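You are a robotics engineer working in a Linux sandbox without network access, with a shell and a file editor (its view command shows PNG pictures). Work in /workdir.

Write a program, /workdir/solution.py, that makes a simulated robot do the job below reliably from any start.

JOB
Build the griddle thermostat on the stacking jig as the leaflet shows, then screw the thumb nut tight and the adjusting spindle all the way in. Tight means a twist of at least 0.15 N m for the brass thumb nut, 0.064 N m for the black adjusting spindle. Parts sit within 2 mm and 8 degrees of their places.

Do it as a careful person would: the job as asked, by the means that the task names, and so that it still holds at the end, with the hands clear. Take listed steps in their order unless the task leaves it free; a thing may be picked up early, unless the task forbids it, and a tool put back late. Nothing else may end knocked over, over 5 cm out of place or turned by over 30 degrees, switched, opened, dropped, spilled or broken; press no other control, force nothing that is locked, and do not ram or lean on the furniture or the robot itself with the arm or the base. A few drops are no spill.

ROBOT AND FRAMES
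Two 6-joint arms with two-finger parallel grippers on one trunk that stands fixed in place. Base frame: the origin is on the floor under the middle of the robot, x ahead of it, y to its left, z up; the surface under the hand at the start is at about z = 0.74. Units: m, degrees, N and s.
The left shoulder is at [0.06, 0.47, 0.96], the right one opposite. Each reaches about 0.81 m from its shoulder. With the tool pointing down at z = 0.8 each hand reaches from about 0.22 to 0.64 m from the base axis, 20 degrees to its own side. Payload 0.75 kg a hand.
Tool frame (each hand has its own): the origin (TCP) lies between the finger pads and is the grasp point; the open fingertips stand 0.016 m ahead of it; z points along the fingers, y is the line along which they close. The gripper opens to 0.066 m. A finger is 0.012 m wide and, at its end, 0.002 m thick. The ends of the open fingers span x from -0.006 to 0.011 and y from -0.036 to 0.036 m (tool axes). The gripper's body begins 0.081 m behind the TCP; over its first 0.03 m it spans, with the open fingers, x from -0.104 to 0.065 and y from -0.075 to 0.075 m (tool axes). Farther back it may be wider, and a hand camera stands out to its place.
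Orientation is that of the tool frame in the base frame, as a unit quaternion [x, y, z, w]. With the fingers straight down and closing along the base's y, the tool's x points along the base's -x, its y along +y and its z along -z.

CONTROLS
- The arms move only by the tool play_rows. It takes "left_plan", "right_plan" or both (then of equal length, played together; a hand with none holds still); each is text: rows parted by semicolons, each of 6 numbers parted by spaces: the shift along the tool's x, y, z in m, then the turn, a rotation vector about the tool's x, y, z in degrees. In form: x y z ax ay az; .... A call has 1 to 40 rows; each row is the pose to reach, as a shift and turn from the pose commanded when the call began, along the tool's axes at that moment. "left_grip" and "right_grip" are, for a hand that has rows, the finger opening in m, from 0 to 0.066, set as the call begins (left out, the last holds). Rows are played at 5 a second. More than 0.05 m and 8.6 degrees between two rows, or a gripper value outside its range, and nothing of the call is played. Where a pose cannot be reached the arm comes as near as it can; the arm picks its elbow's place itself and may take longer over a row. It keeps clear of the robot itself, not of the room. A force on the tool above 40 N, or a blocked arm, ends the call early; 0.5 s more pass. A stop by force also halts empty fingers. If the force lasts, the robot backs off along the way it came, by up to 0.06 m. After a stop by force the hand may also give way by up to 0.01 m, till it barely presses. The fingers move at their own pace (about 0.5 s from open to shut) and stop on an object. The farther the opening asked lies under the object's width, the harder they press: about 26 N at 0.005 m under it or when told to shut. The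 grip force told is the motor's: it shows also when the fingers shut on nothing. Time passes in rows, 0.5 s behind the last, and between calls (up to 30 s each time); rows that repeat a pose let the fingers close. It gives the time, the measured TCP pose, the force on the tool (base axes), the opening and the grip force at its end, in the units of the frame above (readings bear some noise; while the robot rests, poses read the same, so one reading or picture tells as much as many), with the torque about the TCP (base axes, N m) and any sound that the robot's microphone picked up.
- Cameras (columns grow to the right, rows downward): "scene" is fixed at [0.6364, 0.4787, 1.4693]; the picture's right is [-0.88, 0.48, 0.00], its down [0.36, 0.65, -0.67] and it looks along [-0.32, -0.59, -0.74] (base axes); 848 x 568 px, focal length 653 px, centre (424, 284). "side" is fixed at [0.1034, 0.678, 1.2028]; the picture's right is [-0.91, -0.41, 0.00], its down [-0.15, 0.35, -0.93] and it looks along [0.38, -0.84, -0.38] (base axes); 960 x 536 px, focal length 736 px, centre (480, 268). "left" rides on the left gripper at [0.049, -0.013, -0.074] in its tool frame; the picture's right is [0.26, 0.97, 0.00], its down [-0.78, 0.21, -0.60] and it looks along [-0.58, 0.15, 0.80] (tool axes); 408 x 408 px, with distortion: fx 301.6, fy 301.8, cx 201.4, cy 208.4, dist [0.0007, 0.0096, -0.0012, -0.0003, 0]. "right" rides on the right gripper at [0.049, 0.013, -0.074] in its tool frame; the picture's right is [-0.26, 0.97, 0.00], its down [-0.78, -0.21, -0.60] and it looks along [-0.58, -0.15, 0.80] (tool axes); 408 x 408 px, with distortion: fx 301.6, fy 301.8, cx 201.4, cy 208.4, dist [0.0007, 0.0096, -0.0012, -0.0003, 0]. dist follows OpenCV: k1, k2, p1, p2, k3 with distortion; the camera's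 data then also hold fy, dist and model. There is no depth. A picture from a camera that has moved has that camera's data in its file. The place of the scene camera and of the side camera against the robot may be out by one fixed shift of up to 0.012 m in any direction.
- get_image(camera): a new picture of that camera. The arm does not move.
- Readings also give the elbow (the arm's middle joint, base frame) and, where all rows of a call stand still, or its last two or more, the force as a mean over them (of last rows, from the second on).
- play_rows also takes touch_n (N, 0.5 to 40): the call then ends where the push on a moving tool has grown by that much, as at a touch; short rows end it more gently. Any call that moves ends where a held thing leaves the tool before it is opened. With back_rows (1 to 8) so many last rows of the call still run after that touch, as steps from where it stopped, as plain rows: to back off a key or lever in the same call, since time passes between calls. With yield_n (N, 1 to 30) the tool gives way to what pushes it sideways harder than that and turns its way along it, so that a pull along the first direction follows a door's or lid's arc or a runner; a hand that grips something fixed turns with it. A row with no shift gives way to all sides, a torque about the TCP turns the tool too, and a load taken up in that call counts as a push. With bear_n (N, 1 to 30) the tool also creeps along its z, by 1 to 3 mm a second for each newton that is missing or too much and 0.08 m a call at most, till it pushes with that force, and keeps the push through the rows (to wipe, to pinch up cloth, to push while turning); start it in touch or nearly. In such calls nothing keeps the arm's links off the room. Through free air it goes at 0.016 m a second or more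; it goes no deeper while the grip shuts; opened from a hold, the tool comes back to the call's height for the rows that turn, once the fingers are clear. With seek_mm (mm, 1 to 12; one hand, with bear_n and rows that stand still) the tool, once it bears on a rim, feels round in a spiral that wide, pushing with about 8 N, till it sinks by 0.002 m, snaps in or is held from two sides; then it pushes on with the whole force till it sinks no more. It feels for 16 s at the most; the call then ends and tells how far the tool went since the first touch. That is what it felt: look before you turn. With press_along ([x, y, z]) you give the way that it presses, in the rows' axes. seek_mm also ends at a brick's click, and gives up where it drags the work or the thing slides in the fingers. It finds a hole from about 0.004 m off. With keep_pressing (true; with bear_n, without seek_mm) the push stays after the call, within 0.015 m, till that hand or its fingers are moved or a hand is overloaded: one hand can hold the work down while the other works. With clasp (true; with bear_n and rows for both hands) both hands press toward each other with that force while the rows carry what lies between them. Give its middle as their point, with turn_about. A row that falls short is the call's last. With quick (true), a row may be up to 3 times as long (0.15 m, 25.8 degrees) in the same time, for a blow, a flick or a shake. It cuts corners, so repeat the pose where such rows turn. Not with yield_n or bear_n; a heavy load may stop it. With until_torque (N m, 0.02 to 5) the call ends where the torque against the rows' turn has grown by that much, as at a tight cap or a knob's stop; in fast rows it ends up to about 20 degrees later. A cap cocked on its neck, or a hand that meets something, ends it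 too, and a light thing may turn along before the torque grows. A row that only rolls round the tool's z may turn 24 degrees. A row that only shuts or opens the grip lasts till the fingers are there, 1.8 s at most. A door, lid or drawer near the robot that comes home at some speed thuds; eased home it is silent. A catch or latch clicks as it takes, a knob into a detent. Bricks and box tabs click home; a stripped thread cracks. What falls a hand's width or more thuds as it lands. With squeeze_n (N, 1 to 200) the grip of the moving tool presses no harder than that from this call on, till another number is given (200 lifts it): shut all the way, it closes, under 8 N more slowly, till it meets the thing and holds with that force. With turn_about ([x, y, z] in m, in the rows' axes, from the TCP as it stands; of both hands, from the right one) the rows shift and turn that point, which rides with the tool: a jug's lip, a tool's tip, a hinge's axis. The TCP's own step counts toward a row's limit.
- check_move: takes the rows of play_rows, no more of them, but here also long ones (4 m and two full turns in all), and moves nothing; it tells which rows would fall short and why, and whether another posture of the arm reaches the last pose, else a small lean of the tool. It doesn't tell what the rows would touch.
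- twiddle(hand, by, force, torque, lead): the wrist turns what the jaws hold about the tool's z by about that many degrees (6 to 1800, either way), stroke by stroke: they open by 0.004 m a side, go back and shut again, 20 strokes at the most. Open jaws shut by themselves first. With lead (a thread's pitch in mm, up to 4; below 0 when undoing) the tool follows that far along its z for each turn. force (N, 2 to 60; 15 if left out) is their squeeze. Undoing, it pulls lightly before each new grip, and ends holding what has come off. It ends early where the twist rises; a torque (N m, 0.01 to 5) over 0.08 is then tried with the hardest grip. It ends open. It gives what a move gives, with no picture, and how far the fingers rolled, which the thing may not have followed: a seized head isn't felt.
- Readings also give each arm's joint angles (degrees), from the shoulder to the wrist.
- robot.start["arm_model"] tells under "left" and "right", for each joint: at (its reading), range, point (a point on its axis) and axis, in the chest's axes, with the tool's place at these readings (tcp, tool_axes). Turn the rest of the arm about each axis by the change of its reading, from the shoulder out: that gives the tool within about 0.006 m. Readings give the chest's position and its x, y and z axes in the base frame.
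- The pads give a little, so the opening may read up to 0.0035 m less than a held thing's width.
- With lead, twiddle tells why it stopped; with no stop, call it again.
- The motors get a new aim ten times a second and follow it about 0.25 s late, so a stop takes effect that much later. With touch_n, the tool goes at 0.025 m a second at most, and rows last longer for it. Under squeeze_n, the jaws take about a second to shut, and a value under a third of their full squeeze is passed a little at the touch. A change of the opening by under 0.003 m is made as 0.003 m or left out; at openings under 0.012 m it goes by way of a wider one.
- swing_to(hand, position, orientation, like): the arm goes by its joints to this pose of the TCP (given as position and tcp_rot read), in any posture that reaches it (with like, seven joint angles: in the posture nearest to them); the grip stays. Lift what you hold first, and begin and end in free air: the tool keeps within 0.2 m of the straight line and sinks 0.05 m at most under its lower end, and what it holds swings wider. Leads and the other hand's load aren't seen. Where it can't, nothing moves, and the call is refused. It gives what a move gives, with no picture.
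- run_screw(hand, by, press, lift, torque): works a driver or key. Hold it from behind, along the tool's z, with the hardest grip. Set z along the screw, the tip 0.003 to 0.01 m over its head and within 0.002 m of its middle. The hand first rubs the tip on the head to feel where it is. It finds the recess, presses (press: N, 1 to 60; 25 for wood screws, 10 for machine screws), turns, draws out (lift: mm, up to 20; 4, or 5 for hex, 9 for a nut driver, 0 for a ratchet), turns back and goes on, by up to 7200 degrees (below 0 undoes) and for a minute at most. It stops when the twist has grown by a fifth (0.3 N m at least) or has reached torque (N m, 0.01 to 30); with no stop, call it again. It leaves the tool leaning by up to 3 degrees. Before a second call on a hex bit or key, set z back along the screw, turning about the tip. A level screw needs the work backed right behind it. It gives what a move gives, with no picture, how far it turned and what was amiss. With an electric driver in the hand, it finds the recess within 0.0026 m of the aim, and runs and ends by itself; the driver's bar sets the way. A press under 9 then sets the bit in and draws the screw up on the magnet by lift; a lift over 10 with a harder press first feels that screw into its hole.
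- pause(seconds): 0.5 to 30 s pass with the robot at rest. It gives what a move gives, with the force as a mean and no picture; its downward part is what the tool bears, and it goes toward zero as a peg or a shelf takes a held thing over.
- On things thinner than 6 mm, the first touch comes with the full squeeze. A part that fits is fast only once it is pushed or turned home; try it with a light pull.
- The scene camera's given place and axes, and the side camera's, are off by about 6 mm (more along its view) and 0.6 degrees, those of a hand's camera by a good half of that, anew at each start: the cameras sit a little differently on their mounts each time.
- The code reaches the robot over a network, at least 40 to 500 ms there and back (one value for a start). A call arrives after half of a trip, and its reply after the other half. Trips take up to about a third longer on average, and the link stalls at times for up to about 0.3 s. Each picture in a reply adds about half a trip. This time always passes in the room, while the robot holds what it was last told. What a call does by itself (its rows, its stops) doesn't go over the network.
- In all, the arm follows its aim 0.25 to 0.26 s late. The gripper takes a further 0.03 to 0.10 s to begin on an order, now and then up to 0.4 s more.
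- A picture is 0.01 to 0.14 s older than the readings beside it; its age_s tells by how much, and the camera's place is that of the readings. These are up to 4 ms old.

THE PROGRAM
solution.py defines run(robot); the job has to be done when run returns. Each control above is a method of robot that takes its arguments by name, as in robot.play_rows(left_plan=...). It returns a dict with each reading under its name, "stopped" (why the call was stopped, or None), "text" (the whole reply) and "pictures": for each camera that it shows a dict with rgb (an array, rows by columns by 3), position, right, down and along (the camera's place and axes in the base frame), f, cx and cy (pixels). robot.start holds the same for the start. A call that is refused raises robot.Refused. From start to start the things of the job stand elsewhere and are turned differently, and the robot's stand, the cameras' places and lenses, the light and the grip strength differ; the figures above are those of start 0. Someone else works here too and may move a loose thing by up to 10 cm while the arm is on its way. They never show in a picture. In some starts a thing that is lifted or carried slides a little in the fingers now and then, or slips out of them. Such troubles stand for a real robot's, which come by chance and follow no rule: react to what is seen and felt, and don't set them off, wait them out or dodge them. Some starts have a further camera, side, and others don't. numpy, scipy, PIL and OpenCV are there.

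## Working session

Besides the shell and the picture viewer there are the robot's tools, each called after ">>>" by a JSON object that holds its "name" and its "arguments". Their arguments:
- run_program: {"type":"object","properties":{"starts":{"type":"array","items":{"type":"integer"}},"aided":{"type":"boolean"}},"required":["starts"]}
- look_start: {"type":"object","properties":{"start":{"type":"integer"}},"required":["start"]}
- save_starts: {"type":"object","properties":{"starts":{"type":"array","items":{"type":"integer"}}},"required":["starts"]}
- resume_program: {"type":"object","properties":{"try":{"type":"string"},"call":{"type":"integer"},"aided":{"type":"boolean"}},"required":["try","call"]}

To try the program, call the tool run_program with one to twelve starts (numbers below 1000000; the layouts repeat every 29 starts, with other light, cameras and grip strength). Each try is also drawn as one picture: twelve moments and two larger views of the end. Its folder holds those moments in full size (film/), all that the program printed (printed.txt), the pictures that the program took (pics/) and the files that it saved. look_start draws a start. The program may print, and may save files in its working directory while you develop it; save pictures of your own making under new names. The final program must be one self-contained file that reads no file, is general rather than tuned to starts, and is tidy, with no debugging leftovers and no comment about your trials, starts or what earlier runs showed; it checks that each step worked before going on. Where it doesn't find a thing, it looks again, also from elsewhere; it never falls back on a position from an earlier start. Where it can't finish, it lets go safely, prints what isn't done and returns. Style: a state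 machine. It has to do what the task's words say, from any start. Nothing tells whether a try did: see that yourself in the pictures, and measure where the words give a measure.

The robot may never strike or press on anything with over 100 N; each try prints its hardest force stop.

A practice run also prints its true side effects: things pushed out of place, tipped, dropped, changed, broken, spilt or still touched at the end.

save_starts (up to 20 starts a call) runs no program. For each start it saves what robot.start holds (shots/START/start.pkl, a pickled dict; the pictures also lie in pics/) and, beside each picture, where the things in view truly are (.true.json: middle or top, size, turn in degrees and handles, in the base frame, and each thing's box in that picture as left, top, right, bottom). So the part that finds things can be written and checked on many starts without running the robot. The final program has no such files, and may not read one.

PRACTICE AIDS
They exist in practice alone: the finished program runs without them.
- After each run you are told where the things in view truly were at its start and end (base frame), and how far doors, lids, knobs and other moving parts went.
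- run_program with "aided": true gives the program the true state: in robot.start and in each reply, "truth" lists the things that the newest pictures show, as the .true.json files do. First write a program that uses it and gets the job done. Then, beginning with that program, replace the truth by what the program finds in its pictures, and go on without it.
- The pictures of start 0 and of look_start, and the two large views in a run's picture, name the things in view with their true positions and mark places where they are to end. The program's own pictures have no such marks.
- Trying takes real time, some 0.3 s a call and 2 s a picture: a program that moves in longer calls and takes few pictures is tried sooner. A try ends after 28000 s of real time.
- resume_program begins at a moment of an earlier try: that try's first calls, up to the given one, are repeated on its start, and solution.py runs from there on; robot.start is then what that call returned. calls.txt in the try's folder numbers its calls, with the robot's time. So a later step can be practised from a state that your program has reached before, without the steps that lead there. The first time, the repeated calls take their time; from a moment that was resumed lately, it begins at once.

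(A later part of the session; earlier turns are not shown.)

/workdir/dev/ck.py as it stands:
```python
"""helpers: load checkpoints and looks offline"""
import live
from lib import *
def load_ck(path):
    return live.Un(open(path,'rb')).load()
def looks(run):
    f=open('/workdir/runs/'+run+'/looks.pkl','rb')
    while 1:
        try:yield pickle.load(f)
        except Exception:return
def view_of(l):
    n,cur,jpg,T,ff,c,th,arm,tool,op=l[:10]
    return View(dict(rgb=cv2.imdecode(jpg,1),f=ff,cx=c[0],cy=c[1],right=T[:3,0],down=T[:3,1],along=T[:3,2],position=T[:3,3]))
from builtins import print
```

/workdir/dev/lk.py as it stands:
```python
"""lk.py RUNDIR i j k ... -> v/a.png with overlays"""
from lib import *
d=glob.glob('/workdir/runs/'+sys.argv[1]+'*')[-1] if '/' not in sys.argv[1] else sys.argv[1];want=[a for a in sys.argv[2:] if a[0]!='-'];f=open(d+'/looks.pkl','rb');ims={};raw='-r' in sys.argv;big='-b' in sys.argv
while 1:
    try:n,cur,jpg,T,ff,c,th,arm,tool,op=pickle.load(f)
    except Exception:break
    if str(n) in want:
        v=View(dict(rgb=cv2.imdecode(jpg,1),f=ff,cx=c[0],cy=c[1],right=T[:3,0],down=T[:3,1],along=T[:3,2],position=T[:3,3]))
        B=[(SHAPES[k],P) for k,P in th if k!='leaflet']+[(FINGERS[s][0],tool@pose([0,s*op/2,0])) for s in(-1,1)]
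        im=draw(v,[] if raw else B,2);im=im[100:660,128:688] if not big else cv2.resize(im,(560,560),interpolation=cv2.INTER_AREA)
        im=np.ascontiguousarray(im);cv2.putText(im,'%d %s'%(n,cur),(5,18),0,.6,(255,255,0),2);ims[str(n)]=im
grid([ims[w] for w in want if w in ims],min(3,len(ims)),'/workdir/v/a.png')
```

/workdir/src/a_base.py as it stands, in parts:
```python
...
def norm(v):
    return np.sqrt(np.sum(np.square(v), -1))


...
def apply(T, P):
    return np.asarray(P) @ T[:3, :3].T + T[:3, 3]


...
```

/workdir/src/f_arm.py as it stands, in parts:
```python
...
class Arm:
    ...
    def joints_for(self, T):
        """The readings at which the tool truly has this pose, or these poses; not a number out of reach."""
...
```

```bash
cd /workdir/dev && export OPENBLAS_NUM_THREADS=1 && cat > t25.py <<'EOF'
from ck import *
for run in sys.argv[1:]:
  j,n=load_ck(sorted(glob.glob('/workdir/runs/%s/ck*.pkl'%run))[0]);A={a.name:a for a in j.arms};seen=set()
  print(run)
  for l in looks(run):
    if l[1] not in('survey_parts','locate','survey_fixtures'):continue
    a=A[l[7]];q=a.joints_for(l[8])/DEG;key=tuple(np.round(q/3))
    if key in seen:continue
    seen.add(key);w=apply(l[8],[0,0,-HAND])-a.shoulder
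    if norm(w[:2])<0.27 or norm(l[8][:2,3]-a.shoulder[:2])<0.25 or abs(q[3])>100 or abs(q[5])>150 or q[4]<22 or q[1]>62:print(l[0],l[1][:9],l[7][0],np.round(q),'wrist r %.2f'%norm(w[:2]),'tcp',l[8][:3,3],'z',l[8][:3,2])
EOF
python3 t25.py 026_start31 026_start55 026_start38 | cut -c1-150
```

```text
026_start31
0 survey_fi l [ 44.  52.  44.   6.  55. 151.] wrist r 0.57 tcp [ 0.53 -0.01  0.89] z [ 0.29 -0.41 -0.87]
26 survey_fi l [ 44.  52.  43.   6.  56. 150.] wrist r 0.57 tcp [ 0.53 -0.01  0.89] z [ 0.29 -0.4  -0.87]
59 survey_pa l [ 43.   4. 126.  15.  72.  15.] wrist r 0.31 tcp [0.21 0.27 0.88] z [-0.41  0.05 -0.91]
60 survey_pa r [ 17.   4. 135.  27.  62. -10.] wrist r 0.28 tcp [ 0.24 -0.33  0.85] z [-0.39  0.23 -0.89]
61 survey_pa l [-59. -25. 152.   3.  57. -60.] wrist r 0.17 tcp [0.15 0.6  0.88] z [-0.   -0.08 -1.  ]
64 survey_pa l [ 52. -22. 152. -11.  67.  25.] wrist r 0.17 tcp [0.16 0.4  0.88] z [-0.03  0.32 -0.95]
65 survey_pa r [ -1.  -2. 143.  12.  65.  -5.] wrist r 0.24 tcp [ 0.22 -0.44  0.85] z [-0.4   0.12 -0.91]
101 survey_pa l [ 52. -22. 152. -11.  67.  26.] wrist r 0.17 tcp [0.16 0.4  0.88] z [-0.03  0.32 -0.95]
102 survey_pa r [ -1.  -2. 142.  12.  65.  -5.] wrist r 0.24 tcp [ 0.22 -0.44  0.85] z [-0.4   0.12 -0.91]
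026_start55
1 survey_fi r [ 14.  10. 134. 112.  24.  61.] wrist r 0.29 tcp [ 0.45 -0.29  0.87] z [ 0.53  0.52 -0.67]
2 survey_fi l [ 54.  63.  39.  31.  32. 107.] wrist r 0.59 tcp [ 0.45 -0.16  0.86] z [ 0.23 -0.76 -0.61]
6 survey_fi l [  63.   63.   38.  -31.   32. -138.] wrist r 0.59 tcp [ 0.44 -0.17  0.87] z [ 0.59 -0.55 -0.59]
24 survey_fi l [  64.   64.   36.  -31.   33. -138.] wrist r 0.60 tcp [ 0.44 -0.17  0.87] z [ 0.59 -0.55 -0.59]
26 survey_fi l [50. 70. 24. 37. 46. 86.] wrist r 0.61 tcp [ 0.46 -0.15  0.87] z [ 0.11 -0.78 -0.62]
175 locate l [ 13.  -2. 143.  12.  58.  -6.] wrist r 0.24 tcp [0.22 0.4  0.84] z [-0.34 -0.07 -0.94]
176 locate l [ 68. -18. 149. -13.  69.  34.] wrist r 0.20 tcp [0.15 0.36 0.89] z [ 0.11  0.37 -0.92]
026_start38
6 survey_fi l [ 47.  41.  64.   7.  45. 150.] wrist r 0.53 tcp [ 0.48 -0.    0.89] z [ 0.28 -0.41 -0.87]
31 survey_fi l [ 56.  63.  23. -18.  90. -54.] wrist r 0.59 tcp [0.46 0.   0.88] z [ 0.31  0.12 -0.94]
105 locate l [  54.   45.   50.  -16.   62. -154.] wrist r 0.55 tcp [ 0.48 -0.01  0.93] z [ 0.45 -0.18 -0.88]
130 survey_pa r [ 19.   5. 132.  25.  63.  21.] wrist r 0.29 tcp [ 0.26 -0.32  0.85] z [-0.37  0.21 -0.91]
138 survey_pa r [ 13. -38. 156.   2.  63.  -6.] wrist r 0.13 tcp [ 0.18 -0.44  0.89] z [ 0.01 -0.01 -1.  ]
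```

```bash
cd /workdir && grep -n "^==\|dip\|CHECK\|carry\|: the\|!!" runs/026_start33/log.txt | sed -n 1,400p | cut -c1-150 | awk 'NR>48 && NR<118'; grep STROKE runs/026_start29/log.txt | cut -c1-110
```

```text
162:   carry goal right score -0.3 tip [0.7 -0.1 2.6] z [-0.26  0.01 -0.97] w22 to [487.7 -8.4 757.9] y-90
163:== thread n203 t457 cpu65 ring ring
171:    dip True trims 3 [-1.3 -0.8 -5.2] F [-4.6 -3.9 1.9]
172:== lower n215 t476 cpu65 ring ring
178:== check n221 t484 cpu66 ring ring
181:CHECK ring match 0.91 [ 0.06  0.28 -0.14 -0.24 -0.42 -0.08]
182:== choose n224 t490 cpu66 brass ring
183:== locate n224 t490 cpu66 brass brass
190:== plan n229 t504 cpu67 brass brass
191:   carry goal left score -3.1 tip [14.0 0.0 -0.6] z [ 0.5  -0.   -0.87] w16 to [487.4 -8.6 765.9] y-90
192:== pick n229 t504 cpu68 brass brass
202:== route n240 t524 cpu68 brass brass
203:   carry goal left score -2.3 tip [14.3 -0.1 -0.4] z [ 0.5  -0.01 -0.86] w16 to [487.4 -8.6 765.8] y-90
204:== thread n240 t524 cpu68 brass brass
212:    dip True trims 4 [-0.4 0.9 -1.9] F [1.7 -0.9 2.2]
213:== lower n253 t544 cpu69 brass brass
230:== back_off n269 t561 cpu69 brass brass
232:== route n270 t564 cpu69 brass brass
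233:   carry goal left score -2.0 tip [15.1 -0.1 -0.4] z [ 0.53  0.01 -0.85] w16 to [487.4 -8.6 765.8] y-90
234:== thread n270 t564 cpu70 brass brass
241:    dip False trims 5 [0.1 -0.5 0.4] F [-6.3 6.1 5.5]
244:    dip False trims 5 [2.2 -0.8 0.5] F [-8.5 6.7 6.8]
247:    dip True trims 3 [-0.7 1.0 -5.8] F [-9.5 6.3 3.8]
248:== lower n297 t599 cpu71 brass brass
254:== check n303 t606 cpu71 brass brass
257:CHECK brass match 0.80 [-0.47 -0.19  0.45 -0.01 -1.    0.57]
258:== choose n306 t612 cpu71 ring brass
259:== locate n306 t612 cpu71 ring ring
266:== plan n311 t627 cpu72 ring ring
267:   carry goal right score -0.1 tip [0.0 0.0 3.2] z [-0.24  0.   -0.97] w22 to [487.5 -8.2 766.9] y-159
268:== pick n311 t627 cpu72 ring ring
278:== route n322 t644 cpu72 ring ring
279:   carry goal right score -0.1 tip [-0.4 -0.1 3.7] z [-0.24 -0.01 -0.97] w22 to [487.5 -8.2 766.9] y-159
280:== thread n322 t644 cpu72 ring ring
288:    dip False trims 2 [-0.5 -0.7 -1.6] F [-7.7 -8.0 3.7]
291:    dip True trims 2 [-0.2 0.6 -2.4] F [-0.6 -0.7 2.1]
292:== lower n339 t674 cpu73 ring ring
297:== check n344 t680 cpu74 ring ring
300:CHECK ring match 0.74 [-0.19  0.83  0.61 -0.88 -0.23  0.24]
301:== choose n347 t686 cpu74 copper ring
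302:== locate n347 t686 cpu74 copper copper
309:== plan n352 t701 cpu76 copper copper
310:   carry goal left score -3.6 tip [14.0 0.0 -0.9] z [ 0.42 -0.   -0.91] w16 to [487.7 -8.1 776.9] y-91
311:== pick n352 t701 cpu76 copper copper
322:== route n365 t730 cpu76 copper copper
323:   carry goal left score -2.2 tip [14.8 -0.1 -0.0] z [ 0.43 -0.   -0.9 ] w16 to [487.7 -8.1 774.9] y-91
324:== thread n365 t730 cpu77 copper copper
332:    dip True trims 2 [-0.9 0.8 -4.5] F [-2.8 2.5 1.8]
333:== lower n376 t751 cpu77 copper copper
349:== back_off n391 t766 cpu78 copper copper
351:== route n392 t768 cpu78 copper copper
352:   carry goal left score -1.1 tip [15.2 -0.2 -0.0] z [ 0.47  0.01 -0.89] w16 to [487.6 -8.1 774.9] y-90
353:== thread n392 t768 cpu78 copper copper
361:    dip False trims 5 [2.5 0.7 0.4] F [-0.7 1.4 2.7]
364:    dip True trims 4 [-0.9 1.1 -4.2] F [-2.6 2.2 3.5]
365:== lower n412 t796 cpu79 copper copper
370:== check n417 t801 cpu79 copper copper
373:CHECK copper match 0.82 [-0.77 -0.21  0.18 -0.71 -1.75  0.83]
374:== choose n420 t806 cpu80 ring copper
375:== locate n420 t806 cpu80 ring ring
382:== plan n424 t813 cpu81 ring ring
383:   carry goal right score -0.1 tip [0.0 0.0 3.2] z [-0.24  0.   -0.97] w22 to [487.9 -7.8 776.0] y-110
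384:== pick n424 t813 cpu81 ring ring
395:== route n437 t842 cpu81 ring ring
396:   carry goal right score -0.1 tip [0.8 -0.0 2.7] z [-0.26  0.01 -0.96] w22 to [487.9 -7.8 776.0] y-110
397:== thread n437 t842 cpu81 ring ring
405:    dip True trims 5 [0.5 0.0 -3.0] F [0.8 0.4 2.5]
406:== lower n451 t862 cpu82 ring ring
411:== check n456 t868 cpu82 ring ring
   STROKE n514 turns 0.34 h 38.31 stops 0 F[-4.4 -9.7 2.0] Mz 0.227 grip 25.2 op 22.1
   STROKE n517 turns 0.68 h 37.95 stops 0 F[-6.3 -10.8 2.3] Mz 0.252 grip 25.6 op 22.9
   STROKE n520 turns 1.02 h 37.63 stops 0 F[-3.5 -9.9 1.5] Mz 0.230 grip 26.2 op 22.1
   STROKE n523 turns 1.37 h 37.32 stops 0 F[-6.2 -10.3 2.3] Mz 0.239 grip 25.5 op 22.7
   STROKE n526 turns 1.71 h 36.98 stops 0 F[-6.2 -11.1 3.6] Mz 0.253 grip 24.6 op 22.2
   STROKE n529 turns 2.05 h 36.65 stops 0 F[-5.2 -11.8 2.1] Mz 0.244 grip 24.1 op 22.1
   STROKE n532 turns 2.39 h 36.34 stops 0 F[-6.7 -11.1 1.8] Mz 0.279 grip 27.2 op 22.9
   STROKE n535 turns 2.73 h 35.97 stops 0 F[-5.5 -10.6 2.8] Mz 0.235 grip 25.4 op 22.1
   STROKE n538 turns 3.08 h 35.60 stops 0 F[-6.1 -12.1 2.1] Mz 0.232 grip 25.5 op 22.7
   STROKE n541 turns 3.42 h 35.28 stops 0 F[-6.9 -11.0 3.0] Mz 0.228 grip 26.1 op 22.4
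   STROKE n544 turns 3.76 h 35.03 stops 0 F[-5.7 -10.7 2.0] Mz 0.246 grip 24.5 op 22.1
   STROKE n547 turns 4.10 h 34.72 stops 0 F[-5.0 -10.0 2.7] Mz 0.217 grip 26.0 op 22.9
   STROKE n550 turns 4.44 h 34.30 stops 0 F[-2.8 -7.1 1.8] Mz 0.153 grip 25.1 op 22.1
   STROKE n553 turns 4.78 h 33.91 stops 0 F[-5.4 -9.6 2.1] Mz 0.256 grip 25.9 op 22.7
   STROKE n556 turns 5.13 h 33.66 stops 0 F[-6.1 -10.4 2.4] Mz 0.249 grip 24.8 op 22.2
   STROKE n559 turns 5.47 h 33.41 stops 0 F[-4.6 -9.8 2.1] Mz 0.209 grip 24.4 op 22.1
   STROKE n562 turns 5.81 h 33.15 stops 0 F[-5.6 -11.8 2.8] Mz 0.222 grip 23.8 op 22.2
   STROKE n565 turns 6.15 h 32.81 stops 0 F[-5.1 -9.7 2.4] Mz 0.281 grip 23.6 op 22.1
   STROKE n569 turns 6.22 h 32.71 stops 1 F[0.6 0.8 -1.8] Mz 0.014 grip 23.3 op 22.1
   STROKE n573 turns 6.35 h 32.67 stops 2 F[2.2 2.0 -0.1] Mz 0.008 grip 23.7 op 22.1
   STROKE n577 turns 6.64 h 32.79 stops 2 F[-2.9 -4.6 -0.1] Mz 0.132 grip 18.9 op 0.0
   STROKE n582 turns 6.82 h 32.61 stops 2 F[-1.1 -0.1 -1.2] Mz 0.009 grip 9.6 op 0.0
```

```bash
cd /workdir && sed -n 204,257p runs/026_start33/log.txt | cut -c1-170; sed -n 324,350p runs/026_start33/log.txt | cut -c1-170
```

```text
== thread n240 t524 cpu68 brass brass
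    glide n241 l err [1.1 0.1 0.3 0.3 -0.0 -0.2] F [1.3 -0.6 -0.5] op 14.8 ease 38
    glide n243 l err [0.6 0.2 1.5 0.2 -0.1 0.1] F [-3.2 2.5 -0.9] op 14.8 ease 19
    look 141 l cam [0.1 -0.0 -0.0 -0.1 -0.1 0.0] part [0.1 -0.0 -0.2 -0.1 -0.0 -0.1] *brass 0.80
    glide n245 l err [-0.1 0.4 1.1 0.0 -0.1 -0.1] F [5.1 -4.4 -0.7] op 14.8 ease 19
    look 142 l cam [0.0 -0.0 -0.1 0.0 -0.0 -0.0] part [0.0 -0.0 -0.0 -0.1 -0.3 -0.0] *brass 0.79
    glide n247 l err [-1.7 0.9 -1.1 0.3 0.4 -0.2] F [-3.0 1.8 -1.1] op 14.8 ease 20
    look 143 l cam [0.2 0.0 -0.0 -0.0 0.0 0.0] part [0.0 -0.0 -0.0 0.2 -0.0 0.1] tube 0.31 ring 0.31 *brass 0.75
    dip True trims 4 [-0.4 0.9 -1.9] F [1.7 -0.9 2.2]
== lower n253 t544 cpu69 brass brass
    look 144 l cam [-0.1 -0.0 -0.0 -0.0 0.0 -0.0] part [-0.1 0.0 0.0 0.0 0.4 -0.0] *brass 0.77
    glide n255 l err [0.7 -0.8 -0.0 0.1 0.0 -0.0] F [-9.4 7.2 2.5] op 14.8 ease 20
    glide n256 l err [0.9 -1.1 4.5 -0.1 -0.1 -0.2] F [-1.0 1.2 7.3] op 14.8 ease 19
    look 145 l cam [-0.1 0.1 -0.0 0.0 0.0 -0.0] part [-0.2 0.0 -0.1 -0.3 0.3 -0.2] tube 0.23 *brass 0.79
    glide n258 l err [0.3 -0.8 4.8 -0.2 -0.1 -0.4] F [8.2 -4.4 0.5] op 14.8 ease 20
    glide n259 l err [1.1 -0.9 4.3 -0.4 0.1 0.1] F [-11.8 10.1 7.5] op 14.8 ease 19
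    glide n260 l err [0.6 -0.9 3.4 -0.1 -0.3 -0.4] F [8.9 -7.3 -2.1] op 14.8 ease 20
    look 146 l cam [0.1 0.1 0.1 0.0 -0.0 0.0] part [-0.1 0.0 -0.3 -0.4 -1.2 -0.3] tube 0.23 ring 0.33 *brass 0.80
    glide n262 l err [-0.1 -0.7 4.9 0.3 -0.0 -0.4] F [8.7 -5.1 -0.6] op 14.8 ease 22
    glide n263 l err [0.6 -0.3 4.4 -0.2 0.0 -0.1] F [-10.2 9.2 6.6] op 14.8 ease 20
    glide n264 l err [0.5 -0.2 3.5 -0.1 -0.4 -0.2] F [8.4 -7.5 -2.1] op 14.8 ease 21
    look 147 l cam [0.2 -0.1 0.0 -0.0 0.0 0.0] part [-0.1 -0.1 -0.2 -0.5 -0.7 0.0] *brass 0.78
    glide n266 l err [-0.5 -0.7 4.3 0.0 -0.0 -0.4] F [7.9 -4.6 -0.5] op 14.8 ease 23
    glide n267 l err [1.2 -0.4 4.6 -0.3 -0.1 0.2] F [-9.3 7.8 3.1] op 14.8 ease 20
    glide n268 l err [0.5 -0.5 2.9 0.0 -0.4 0.1] F [6.0 -3.9 -2.5] op 14.8 ease 22
    look 148 l cam [-0.0 0.1 -0.1 -0.0 0.0 0.0] part [0.0 0.0 -0.1 -0.1 -0.3 -0.1] tube 0.32 *brass 0.79
== back_off n269 t561 cpu69 brass brass
    glide n270 l err [0.9 0.3 1.9 -0.2 -0.2 0.3] F [1.9 -1.7 -0.7] op 14.8 ease 21
== route n270 t564 cpu69 brass brass
   carry goal left score -2.0 tip [15.1 -0.1 -0.4] z [ 0.53  0.01 -0.85] w16 to [487.4 -8.6 765.8] y-90
== thread n270 t564 cpu70 brass brass
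    glide n272 l err [-0.5 0.5 0.1 0.3 0.1 -0.1] F [-3.5 3.6 -1.2] op 14.8 ease 21
    look 149 l cam [0.0 -0.0 -0.1 0.0 -0.1 -0.0] part [0.3 0.0 0.0 0.2 -0.8 0.1] *brass 0.77
    glide n274 l err [-2.1 -1.0 -1.3 0.4 0.3 -0.3] F [-5.6 2.9 -0.2] op 14.8 ease 22
    look 150 l cam [-0.1 -0.2 -0.0 0.0 -0.0 0.0] part [0.1 -0.0 -0.1 0.1 -0.3 0.1] tube 0.31 *brass 0.76
    glide n276 l err [-0.9 -0.6 2.1 0.2 0.2 -0.3] F [-5.7 4.3 0.1] op 14.8 ease 23
    look 151 l cam [0.2 0.0 0.0 0.0 0.0 -0.0] part [0.0 -0.0 -0.2 0.1 0.1 0.1] *brass 0.77
    dip False trims 5 [0.1 -0.5 0.4] F [-6.3 6.1 5.5]
    glide n284 l err [-0.7 -0.3 2.0 -0.2 -0.1 -0.3] F [-6.0 4.6 0.2] op 14.8 ease 23
    look 152 l cam [0.1 0.0 0.1 -0.0 0.0 -0.0] part [-0.0 0.0 -0.0 0.1 -0.1 0.1] *brass 0.75
    dip False trims 5 [2.2 -0.8 0.5] F [-8.5 6.7 6.8]
    glide n292 l err [0.9 -0.7 -2.6 0.1 0.0 -0.2] F [-0.5 1.0 -1.6] op 14.8 ease 22
    look 153 l cam [-0.3 0.1 0.0 -0.0 0.0 -0.0] part [-0.1 -0.0 -0.1 0.1 0.2 0.0] *brass 0.77
    dip True trims 3 [-0.7 1.0 -5.8] F [-9.5 6.3 3.8]
== lower n297 t599 cpu71 brass brass
    look 154 l cam [0.1 -0.1 0.1 -0.0 0.0 0.0] part [0.1 0.0 0.0 0.0 0.2 -0.0] *brass 0.78
    glide n299 l err [1.0 0.3 1.8 -0.2 0.2 -0.5] F [1.8 0.1 6.6] op 14.8 ease 22
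    glide n300 l err [0.9 0.6 2.1 -0.0 0.4 -0.1] F [-4.7 4.0 5.9] op 14.8 ease 22
    look 155 l cam [-0.1 -0.0 -0.1 -0.0 0.0 0.0] part [-0.2 -0.0 0.2 -0.1 0.7 -0.0] *brass 0.76
    glide n303 l err [1.5 -0.9 4.4 0.0 -0.4 -0.3] F [-7.1 6.0 0.0] op 21.8 ease 21
== check n303 t606 cpu71 brass brass
    look 156 l cam [0.4 -0.1 -0.0 -0.0 -0.1 0.0] part [-0.5 0.2 0.5 -0.4 0.0 0.6] *brass 0.80
    look 157 l cam [-0.4 -0.1 0.0 -0.1 0.1 -0.0] part [0.0 -0.0 -0.1 0.4 -1.0 -0.1] *brass 0.66
CHECK brass match 0.80 [-0.47 -0.19  0.45 -0.01 -1.    0.57]
== thread n365 t730 cpu77 copper copper
    glide n366 l err [1.2 -0.5 3.7 -0.1 -0.4 -0.1] F [1.5 -2.6 -0.6] op 14.8 ease 27
    glide n368 l err [1.7 -0.7 7.7 -0.1 -0.4 -0.4] F [-9.6 8.6 0.4] op 14.8 ease 13
    look 180 l cam [0.4 -0.3 -0.0 0.0 -0.0 0.0] part [-0.1 0.0 -0.0 0.1 -0.1 0.1] *coppe 0.83
    glide n370 l err [-0.2 1.5 -4.7 0.5 0.1 -0.1] F [9.5 -8.0 -1.7] op 14.8 ease 14
    look 181 l cam [-0.0 -0.1 -0.1 0.0 -0.0 0.0] part [-0.0 -0.0 -0.1 0.2 0.1 0.1] spind 0.19 *coppe 0.76
    glide n372 l err [-0.3 0.4 -0.5 0.2 0.1 0.0] F [0.8 -0.3 0.0] op 14.8 ease 14
    look 182 l cam [0.3 0.0 -0.0 -0.0 0.0 0.0] part [-0.0 -0.1 -0.2 -0.4 0.1 -0.1] bimet 0.20 *coppe 0.79
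    dip True trims 2 [-0.9 0.8 -4.5] F [-2.8 2.5 1.8]
== lower n376 t751 cpu77 copper copper
    look 183 l cam [-0.1 0.0 -0.1 -0.0 0.0 0.0] part [-0.0 0.0 0.0 0.1 0.0 0.0] *coppe 0.74
    glide n378 l err [0.9 -0.1 2.6 0.1 -0.1 -0.1] F [11.3 -8.4 -2.8] op 14.8 ease 15
    look 184 l cam [-0.2 0.2 -0.1 -0.0 0.0 0.0] part [-0.1 0.1 0.1 0.4 0.5 0.0] *coppe 0.81
    glide n380 l err [1.0 -1.6 5.5 0.1 -0.3 -0.6] F [-3.5 5.0 4.3] op 14.8 ease 14
    glide n381 l err [1.0 -1.4 5.4 -0.2 -0.2 -0.1] F [-5.0 3.5 3.6] op 14.8 ease 13
    glide n382 l err [0.5 -0.0 4.4 -0.4 -0.3 0.0] F [5.8 -4.2 -2.3] op 14.8 ease 14
    look 185 l cam [0.2 -0.1 -0.1 -0.0 -0.0 0.0] part [0.3 -0.1 -0.2 -0.7 -0.5 0.2] *coppe 0.80
    glide n384 l err [0.2 -0.9 5.5 0.1 -0.3 -0.3] F [10.8 -8.2 -1.7] op 14.8 ease 16
    glide n385 l err [0.5 -1.6 4.8 -0.4 -0.2 0.1] F [-10.8 9.2 4.7] op 14.8 ease 14
    glide n386 l err [0.6 -1.4 3.7 -0.0 -0.3 0.1] F [10.1 -9.0 -2.3] op 14.8 ease 15
    look 186 l cam [-0.1 0.4 0.0 -0.0 0.0 -0.0] part [-0.2 0.0 -0.1 0.5 -0.7 -0.1] ring 0.34 *coppe 0.76
    glide n388 l err [-0.8 -0.9 4.9 -0.0 0.0 -0.2] F [-0.9 1.4 -3.0] op 14.8 ease 17
    glide n389 l err [1.0 -0.8 4.9 -0.4 -0.1 0.0] F [1.1 -0.3 4.6] op 14.8 ease 13
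    glide n390 l err [0.6 0.6 3.3 -0.1 -0.0 -0.4] F [11.0 -9.3 -2.8] op 14.8 ease 15
    look 187 l cam [0.2 -0.3 -0.2 0.0 -0.0 0.1] part [0.1 0.0 -0.3 -0.6 -1.8 -0.3] brass 0.31 *coppe 0.76
== back_off n391 t766 cpu78 copper copper
    glide n392 l err [0.6 -1.0 1.3 -0.2 -0.1 -0.1] F [7.7 -6.6 -0.1] op 14.8 ease 14
```

```bash
cd /workdir/dev && export OPENBLAS_NUM_THREADS=1 && python3 lk.py 026_start33 143 145 148 149 150 151 154 156 157
```

```text
(no output)
```

View /workdir/v/a.png

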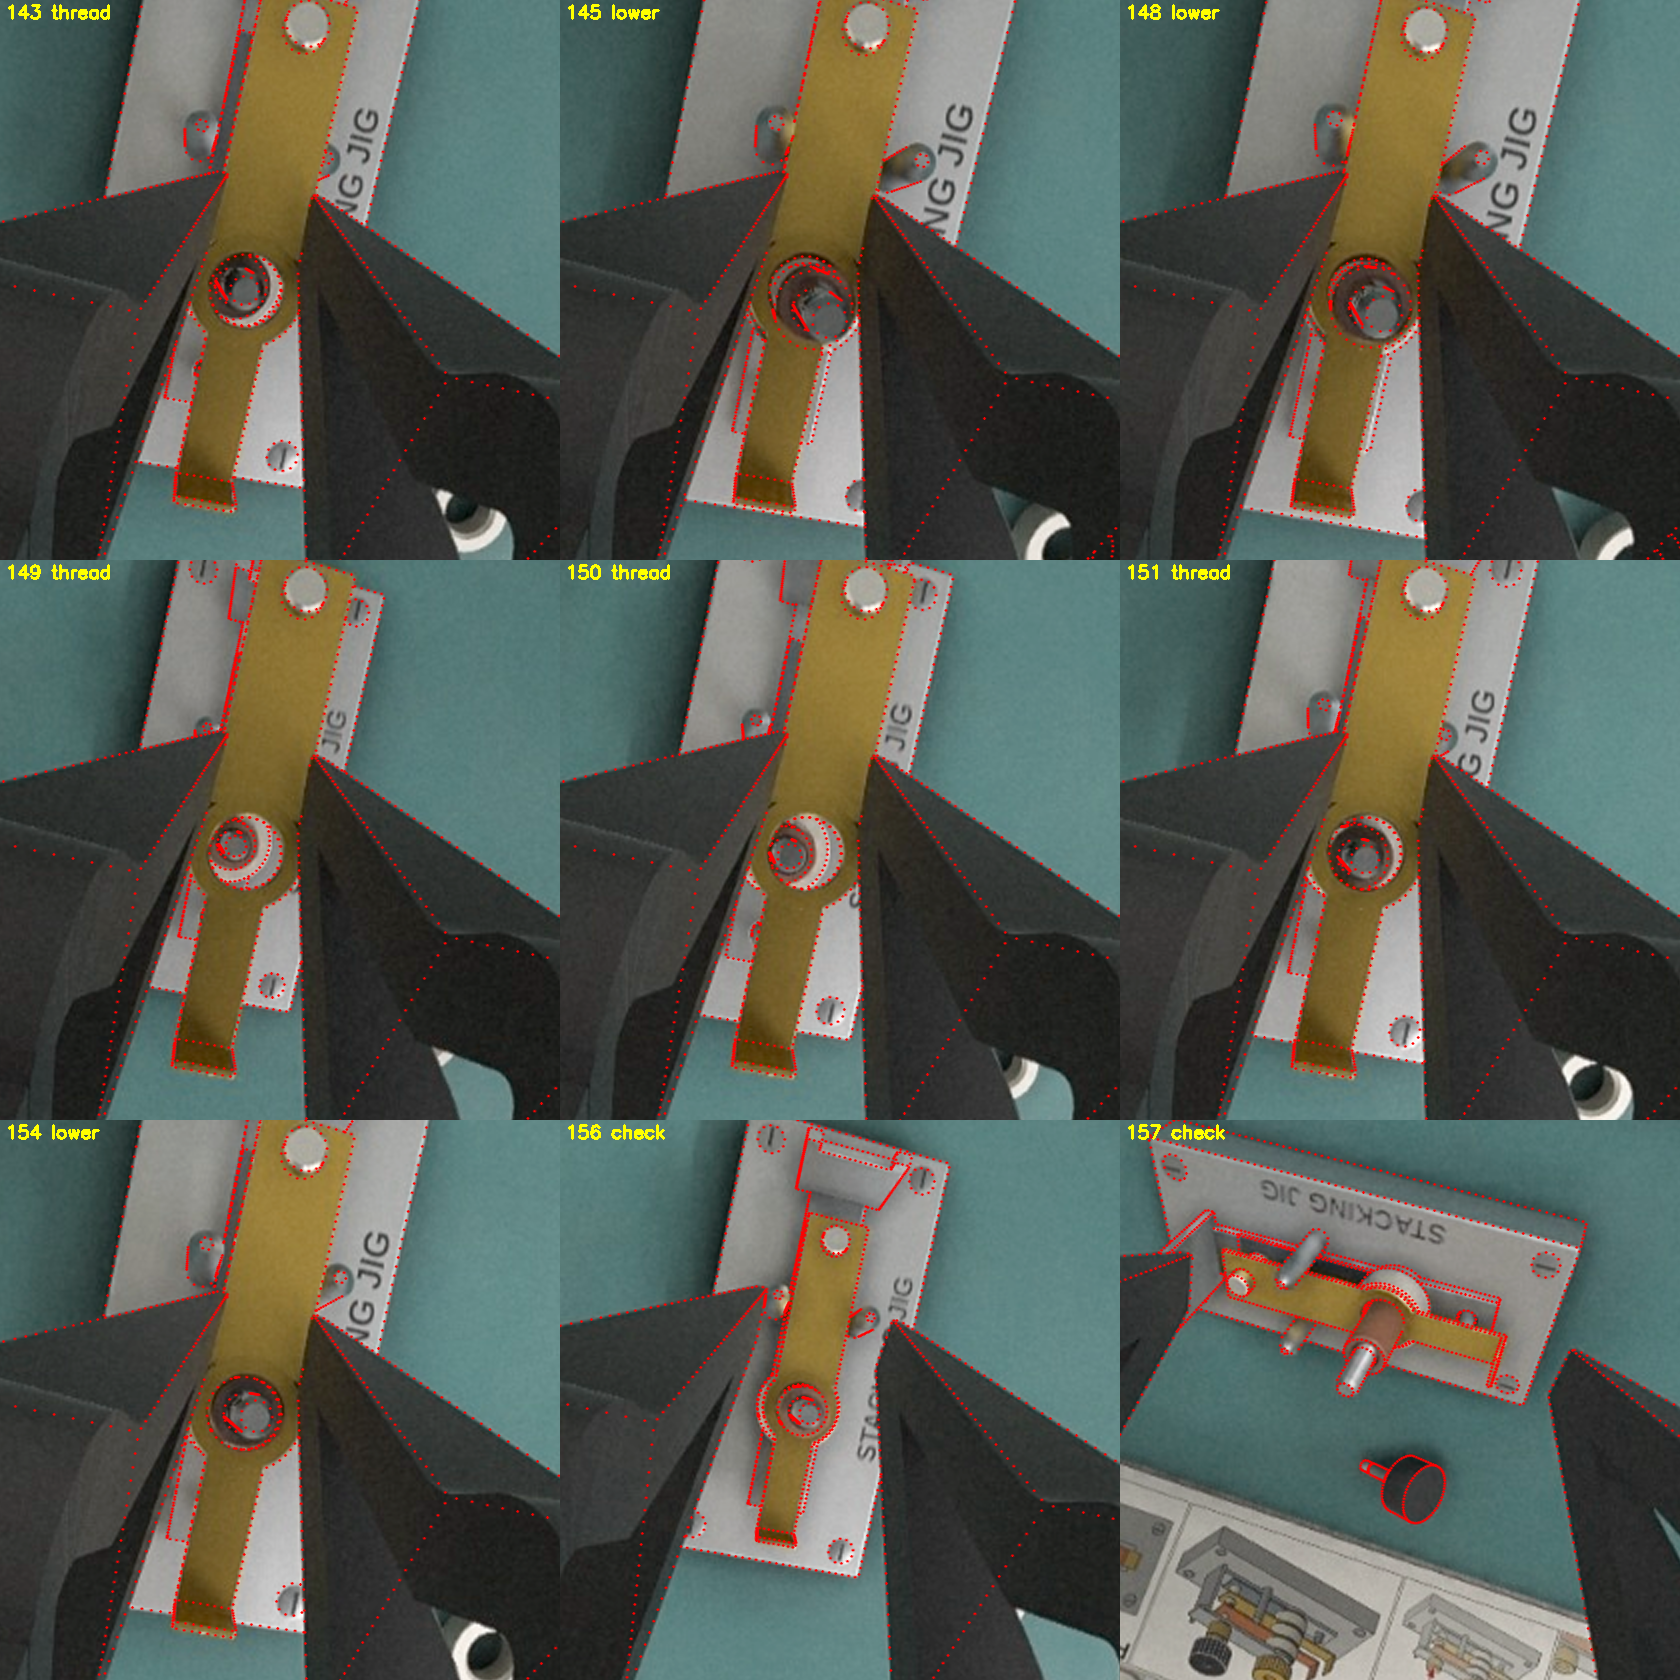

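```bash
cd /workdir/dev && export OPENBLAS_NUM_THREADS=1 && sed -n 351,374p ../runs/026_start33/log.txt | cut -c1-170; python3 lk.py 026_start33 182 184 187 188 190 191 193 194 195 -r
```

```text
== route n392 t768 cpu78 copper copper
   carry goal left score -1.1 tip [15.2 -0.2 -0.0] z [ 0.47  0.01 -0.89] w16 to [487.6 -8.1 774.9] y-90
== thread n392 t768 cpu78 copper copper
    glide n394 l err [0.6 -0.5 -0.6 0.0 -0.0 -0.2] F [8.0 -5.7 -1.5] op 14.8 ease 17
    look 188 l cam [0.3 -0.0 0.2 -0.0 -0.0 0.0] part [-0.0 0.1 0.1 0.6 0.1 0.1] brack 0.31 tube 0.18 ring 0.29 *coppe 0.80
    glide n396 l err [1.3 -2.8 11.6 -0.6 -0.5 -0.1] F [-5.9 4.8 2.2] op 14.8 ease 17
    look 189 l cam [-0.2 -0.0 -0.1 -0.0 -0.0 -0.0] part [0.8 0.0 -0.4 -0.7 -1.2 0.1] brack 0.28 tube 0.31 *coppe 0.49
    look 190 l cam [0.0 -0.1 -0.0 0.0 -0.0 -0.0] part [-0.0 -0.0 -0.1 0.0 0.1 0.0] brack 0.34 tube 0.31 *coppe 0.69
    glide n398 l err [0.5 -6.2 10.0 -0.8 -0.4 -0.2] F [-3.8 1.0 2.9] op 14.8 ease 30
    look 191 l cam [-0.0 -0.3 -0.1 -0.0 0.0 0.0] part [-0.1 0.1 0.4 0.3 -2.2 -0.0] brass 0.15 *coppe 0.51
    dip False trims 5 [2.5 0.7 0.4] F [-0.7 1.4 2.7]
    glide n406 l err [-0.9 -1.3 -0.7 0.1 0.0 -0.1] F [1.8 -1.8 -1.0] op 14.8 ease 31
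    look 192 l cam [-0.0 -0.3 0.0 -0.0 -0.1 0.0] part [-0.5 0.1 0.2 0.8 -0.4 0.2] brass 0.28 *coppe 0.60
    dip True trims 4 [-0.9 1.1 -4.2] F [-2.6 2.2 3.5]
== lower n412 t796 cpu79 copper copper
    look 193 l cam [-0.1 -0.0 0.1 0.0 -0.0 -0.0] part [-0.4 0.0 -0.1 0.0 -1.6 0.2] brass 0.24 *coppe 0.76
    glide n414 l err [-0.8 0.1 2.0 0.0 -0.1 -0.3] F [-1.7 1.2 3.5] op 14.8 ease 30
    look 194 l cam [0.3 -0.1 0.0 0.0 -0.0 0.0] part [-0.1 -0.0 0.0 0.5 0.3 0.5] brass 0.30 ring 0.27 *coppe 0.74
    glide n417 l err [2.4 -0.9 0.4 -0.0 -0.2 0.3] F [5.5 -4.3 -1.8] op 21.8 ease 31
== check n417 t801 cpu79 copper copper
    look 195 l cam [-0.1 -0.1 -0.1 0.1 0.1 -0.1] part [-0.4 0.0 0.6 -0.8 -0.3 0.2] *coppe 0.82
    look 196 l cam [-0.1 -0.2 0.1 -0.1 0.0 -0.0] part [-0.0 -0.0 -0.4 0.1 -1.5 -0.1] ring 0.24 tube 0.25 *coppe 0.70
CHECK copper match 0.82 [-0.77 -0.21  0.18 -0.71 -1.75  0.83]
== choose n420 t806 cpu80 ring copper
```

View /workdir/v/a.png

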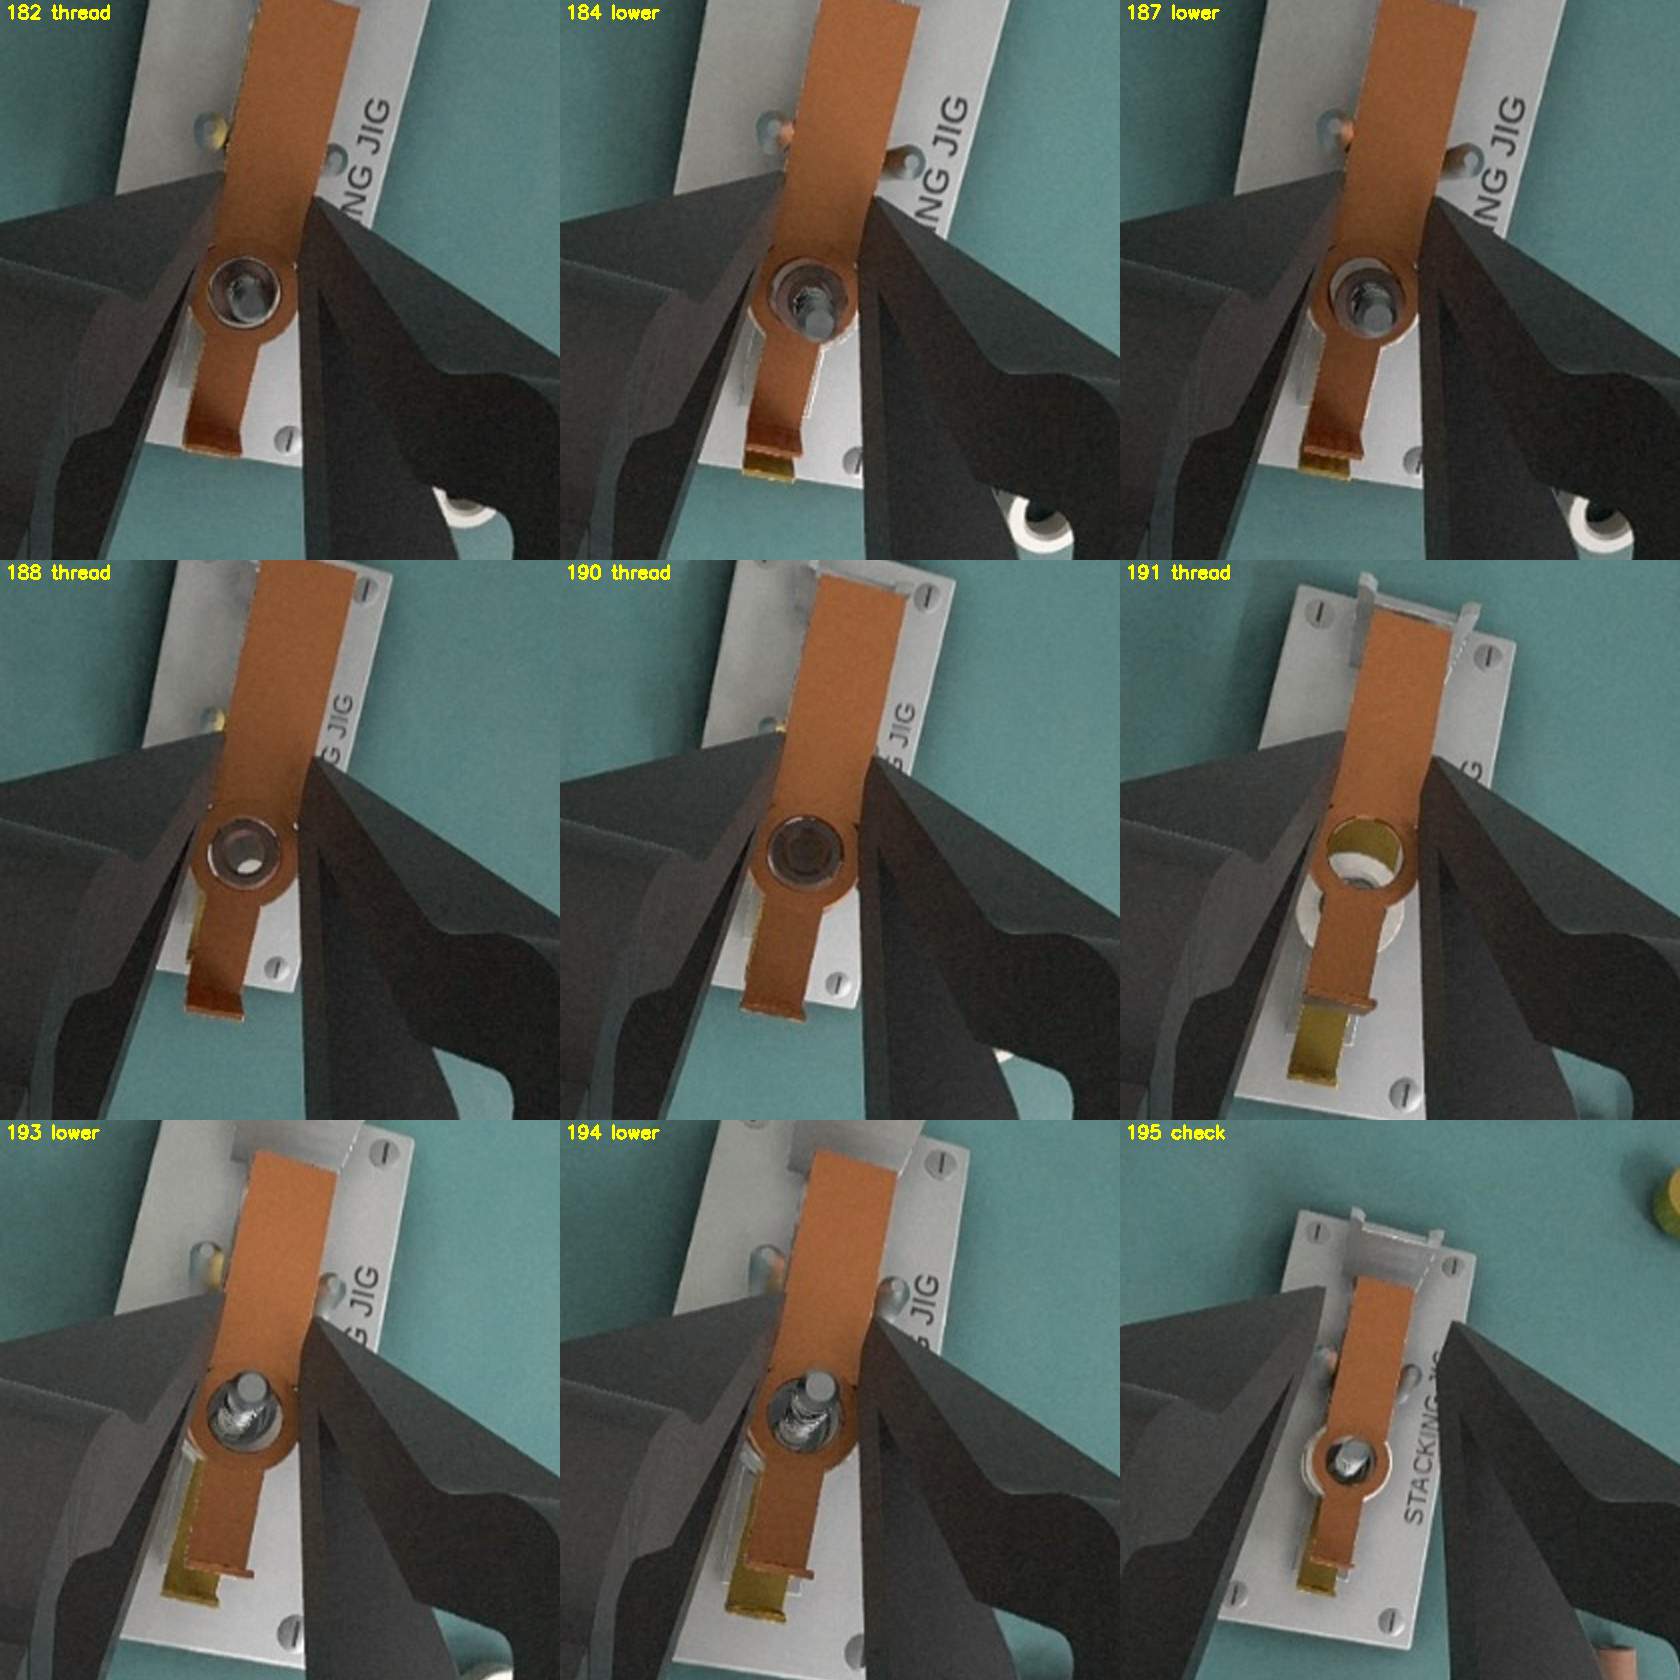

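```bash
cd /workdir/dev && export OPENBLAS_NUM_THREADS=1 && sed -n 56,100p ../runs/026_start38/log.txt | cut -c1-170
```

```text
== plan n99 t316 cpu55 bimetal bimetal
   carry goal left score -3.1 tip [14.0 0.0 -0.6] z [ 0.5  -0.   -0.87] w16 to [495.1 -7.2 760.5] y-90
== pick n99 t316 cpu55 bimetal bimetal
    glide n101 l err [-1.1 -0.2 -0.6 -0.0 0.3 -0.4] F [-1.2 0.1 0.0] op 25.0 ease 33
    look 95 l cam [0.8 0.2 0.2 -0.0 -0.1 0.1] part [-0.2 0.1 0.0 -0.0 -0.0 0.1] *bimet 0.88
    glide n103 l err [0.3 -0.2 -0.0 -0.1 -0.0 -0.0] F [1.0 -0.9 -0.3] op 25.0 ease 30
    look 96 l cam [-0.6 0.3 -0.3 0.0 0.0 -0.0] part [0.0 0.0 0.0 -0.0 -0.0 0.1] *bimet 0.85
    glide n105 l err [-1.5 0.3 -1.0 -0.1 0.2 -0.5] F [-0.4 0.1 -1.7] op 25.0 ease 29
    glide n106 l err [-1.2 0.2 0.5 -0.1 0.2 -0.4] F [-4.5 2.6 0.6] op 25.0 ease 29
    glide n107 l err [-0.4 -0.8 -0.7 0.0 0.1 -0.0] F [-0.9 0.0 -0.5] op 25.0 ease 29
    glide n109 l err [0.5 -1.4 0.0 -0.3 -0.2 -0.2] F [3.3 -1.4 -0.7] op 14.7 ease 32
    look 97 l cam [0.1 -0.0 0.0 -0.0 -0.0 -0.0] part [-0.1 -0.0 -0.4 1.0 1.0 0.5] *bimet 0.87
== route n110 t337 cpu56 bimetal bimetal
   carry goal left score -3.4 tip [15.1 -0.1 -1.4] z [ 0.49 -0.02 -0.87] w16 to [495.1 -7.2 760.5] y-90
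== thread n110 t337 cpu56 bimetal bimetal
    glide n111 l err [-0.8 -0.0 0.6 -0.1 0.2 -0.1] F [-0.5 -0.1 0.5] op 14.7 ease 35
    glide n113 l err [1.0 -0.6 0.3 -0.2 -0.3 -0.2] F [5.9 -5.2 -0.5] op 14.7 ease 15
    look 98 l cam [-0.0 0.0 -0.2 -0.0 0.0 -0.0] part [0.1 -0.0 -0.0 0.1 -0.1 0.1] *bimet 0.80
    glide n115 l err [-0.7 -0.2 -2.3 0.1 0.1 -0.1] F [-2.9 1.2 -1.4] op 14.7 ease 15
    look 99 l cam [-0.2 -0.1 -0.0 0.0 0.0 -0.1] part [-0.0 0.0 0.0 0.2 0.8 -0.0] *bimet 0.73
    glide n117 l err [0.3 -1.1 -1.1 0.1 0.1 0.0] F [1.0 -0.3 -1.8] op 14.7 ease 14
    look 100 l cam [0.3 -0.2 -0.2 -0.0 -0.0 0.0] part [-0.1 0.0 0.0 0.0 -0.3 0.0] *bimet 0.74
    dip False trims 5 [0.1 -0.5 -1.6] F [0.6 0.1 3.5]
    glide n125 l err [0.3 -0.8 0.6 -0.2 -0.2 -0.2] F [5.6 -4.6 -0.6] op 14.7 ease 15
    look 101 l cam [0.3 -0.3 0.0 -0.0 -0.0 -0.0] part [-0.0 0.0 0.1 0.2 0.3 0.1] *bimet 0.75
    dip True trims 2 [-0.4 0.7 -4.6] F [-4.9 3.6 0.7]
== lower n129 t369 cpu56 bimetal bimetal
    look 102 l cam [-0.3 0.1 -0.1 0.0 0.0 -0.0] part [-0.1 -0.0 0.0 0.1 0.1 0.0] *bimet 0.81
    glide n131 l err [1.0 -0.1 -3.3 -0.1 -0.3 0.0] F [5.0 -3.8 0.7] op 14.7 ease 14
    glide n132 l err [1.2 -0.5 5.6 -0.4 -0.5 -0.2] F [-4.3 5.7 6.5] op 14.7 ease 14
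    glide n133 l err [2.2 -3.8 13.7 -1.1 -0.4 -0.2] F [-10.1 9.4 11.1] op 1.0 ease 12
lower: the bimetal is not in the hand as it should be
== recover n133 t376 cpu56 bimetal bimetal
    glide n135 l err [0.2 -0.2 1.8 0.0 0.0 -0.1] F [2.1 -2.1 -4.6] op 21.8 ease 13
== choose n135 t381 cpu57 bimetal bimetal
== locate n135 t381 cpu57 bimetal bimetal
    look 103 l cam [-0.1 -0.1 -0.1 -0.0 -0.1 -0.0] part [0.0 0.0 0.0 0.0 0.0 0.0] 
    look 104 l cam [0.0 -0.1 0.1 -0.1 -0.0 -0.1] part [0.0 0.0 0.0 0.0 0.0 0.0] 
     finds [491.3 -27.3 762.3] y-91 t27 c0.20 e-0.62 w-0.47 | [492.8 -26.3 761.6] y-91 t12 c0.18 e-0.62 w-0.51 | [494.0 -27.0 760.4] y-91 t8 c0.16 e-0.60 w-0.52
   find 1 in 2 :  0.3s
    look 105 l cam [0.0 0.0 0.0 0.0 0.0 0.0] part [0.0 0.0 0.0 0.0 0.0 0.0] 
    look 106 r cam [-0.1 0.3 0.3 -0.1 -0.1 0.0] part [0.0 0.0 0.0 0.0 0.0 0.0] 
    look 107 r cam [0.2 -0.2 -0.1 -0.0 0.0 0.0] part [0.0 0.0 0.0 0.0 0.0 0.0] 
     finds [493.5 -29.9 764.4] y-93 t71 c0.13 e-0.62 w-0.56 | [495.3 -27.6 764.4] y89 t36 c0.10 e-0.65 w-0.58 | [495.5 -29.1 763.8] y-93 t36 c0.14 e-0.66 w-0.59
   find 1 in 3 :  0.4s
```

```bash
cd /workdir/dev && export OPENBLAS_NUM_THREADS=1 && python3 lk.py 026_start38 102 103 104 105 106 107 -b; sed -n 129,135p ../runs/026_start38/calls.txt
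```

```text
sed: can't read ../runs/026_start38/calls.txt: No such file or directory
```

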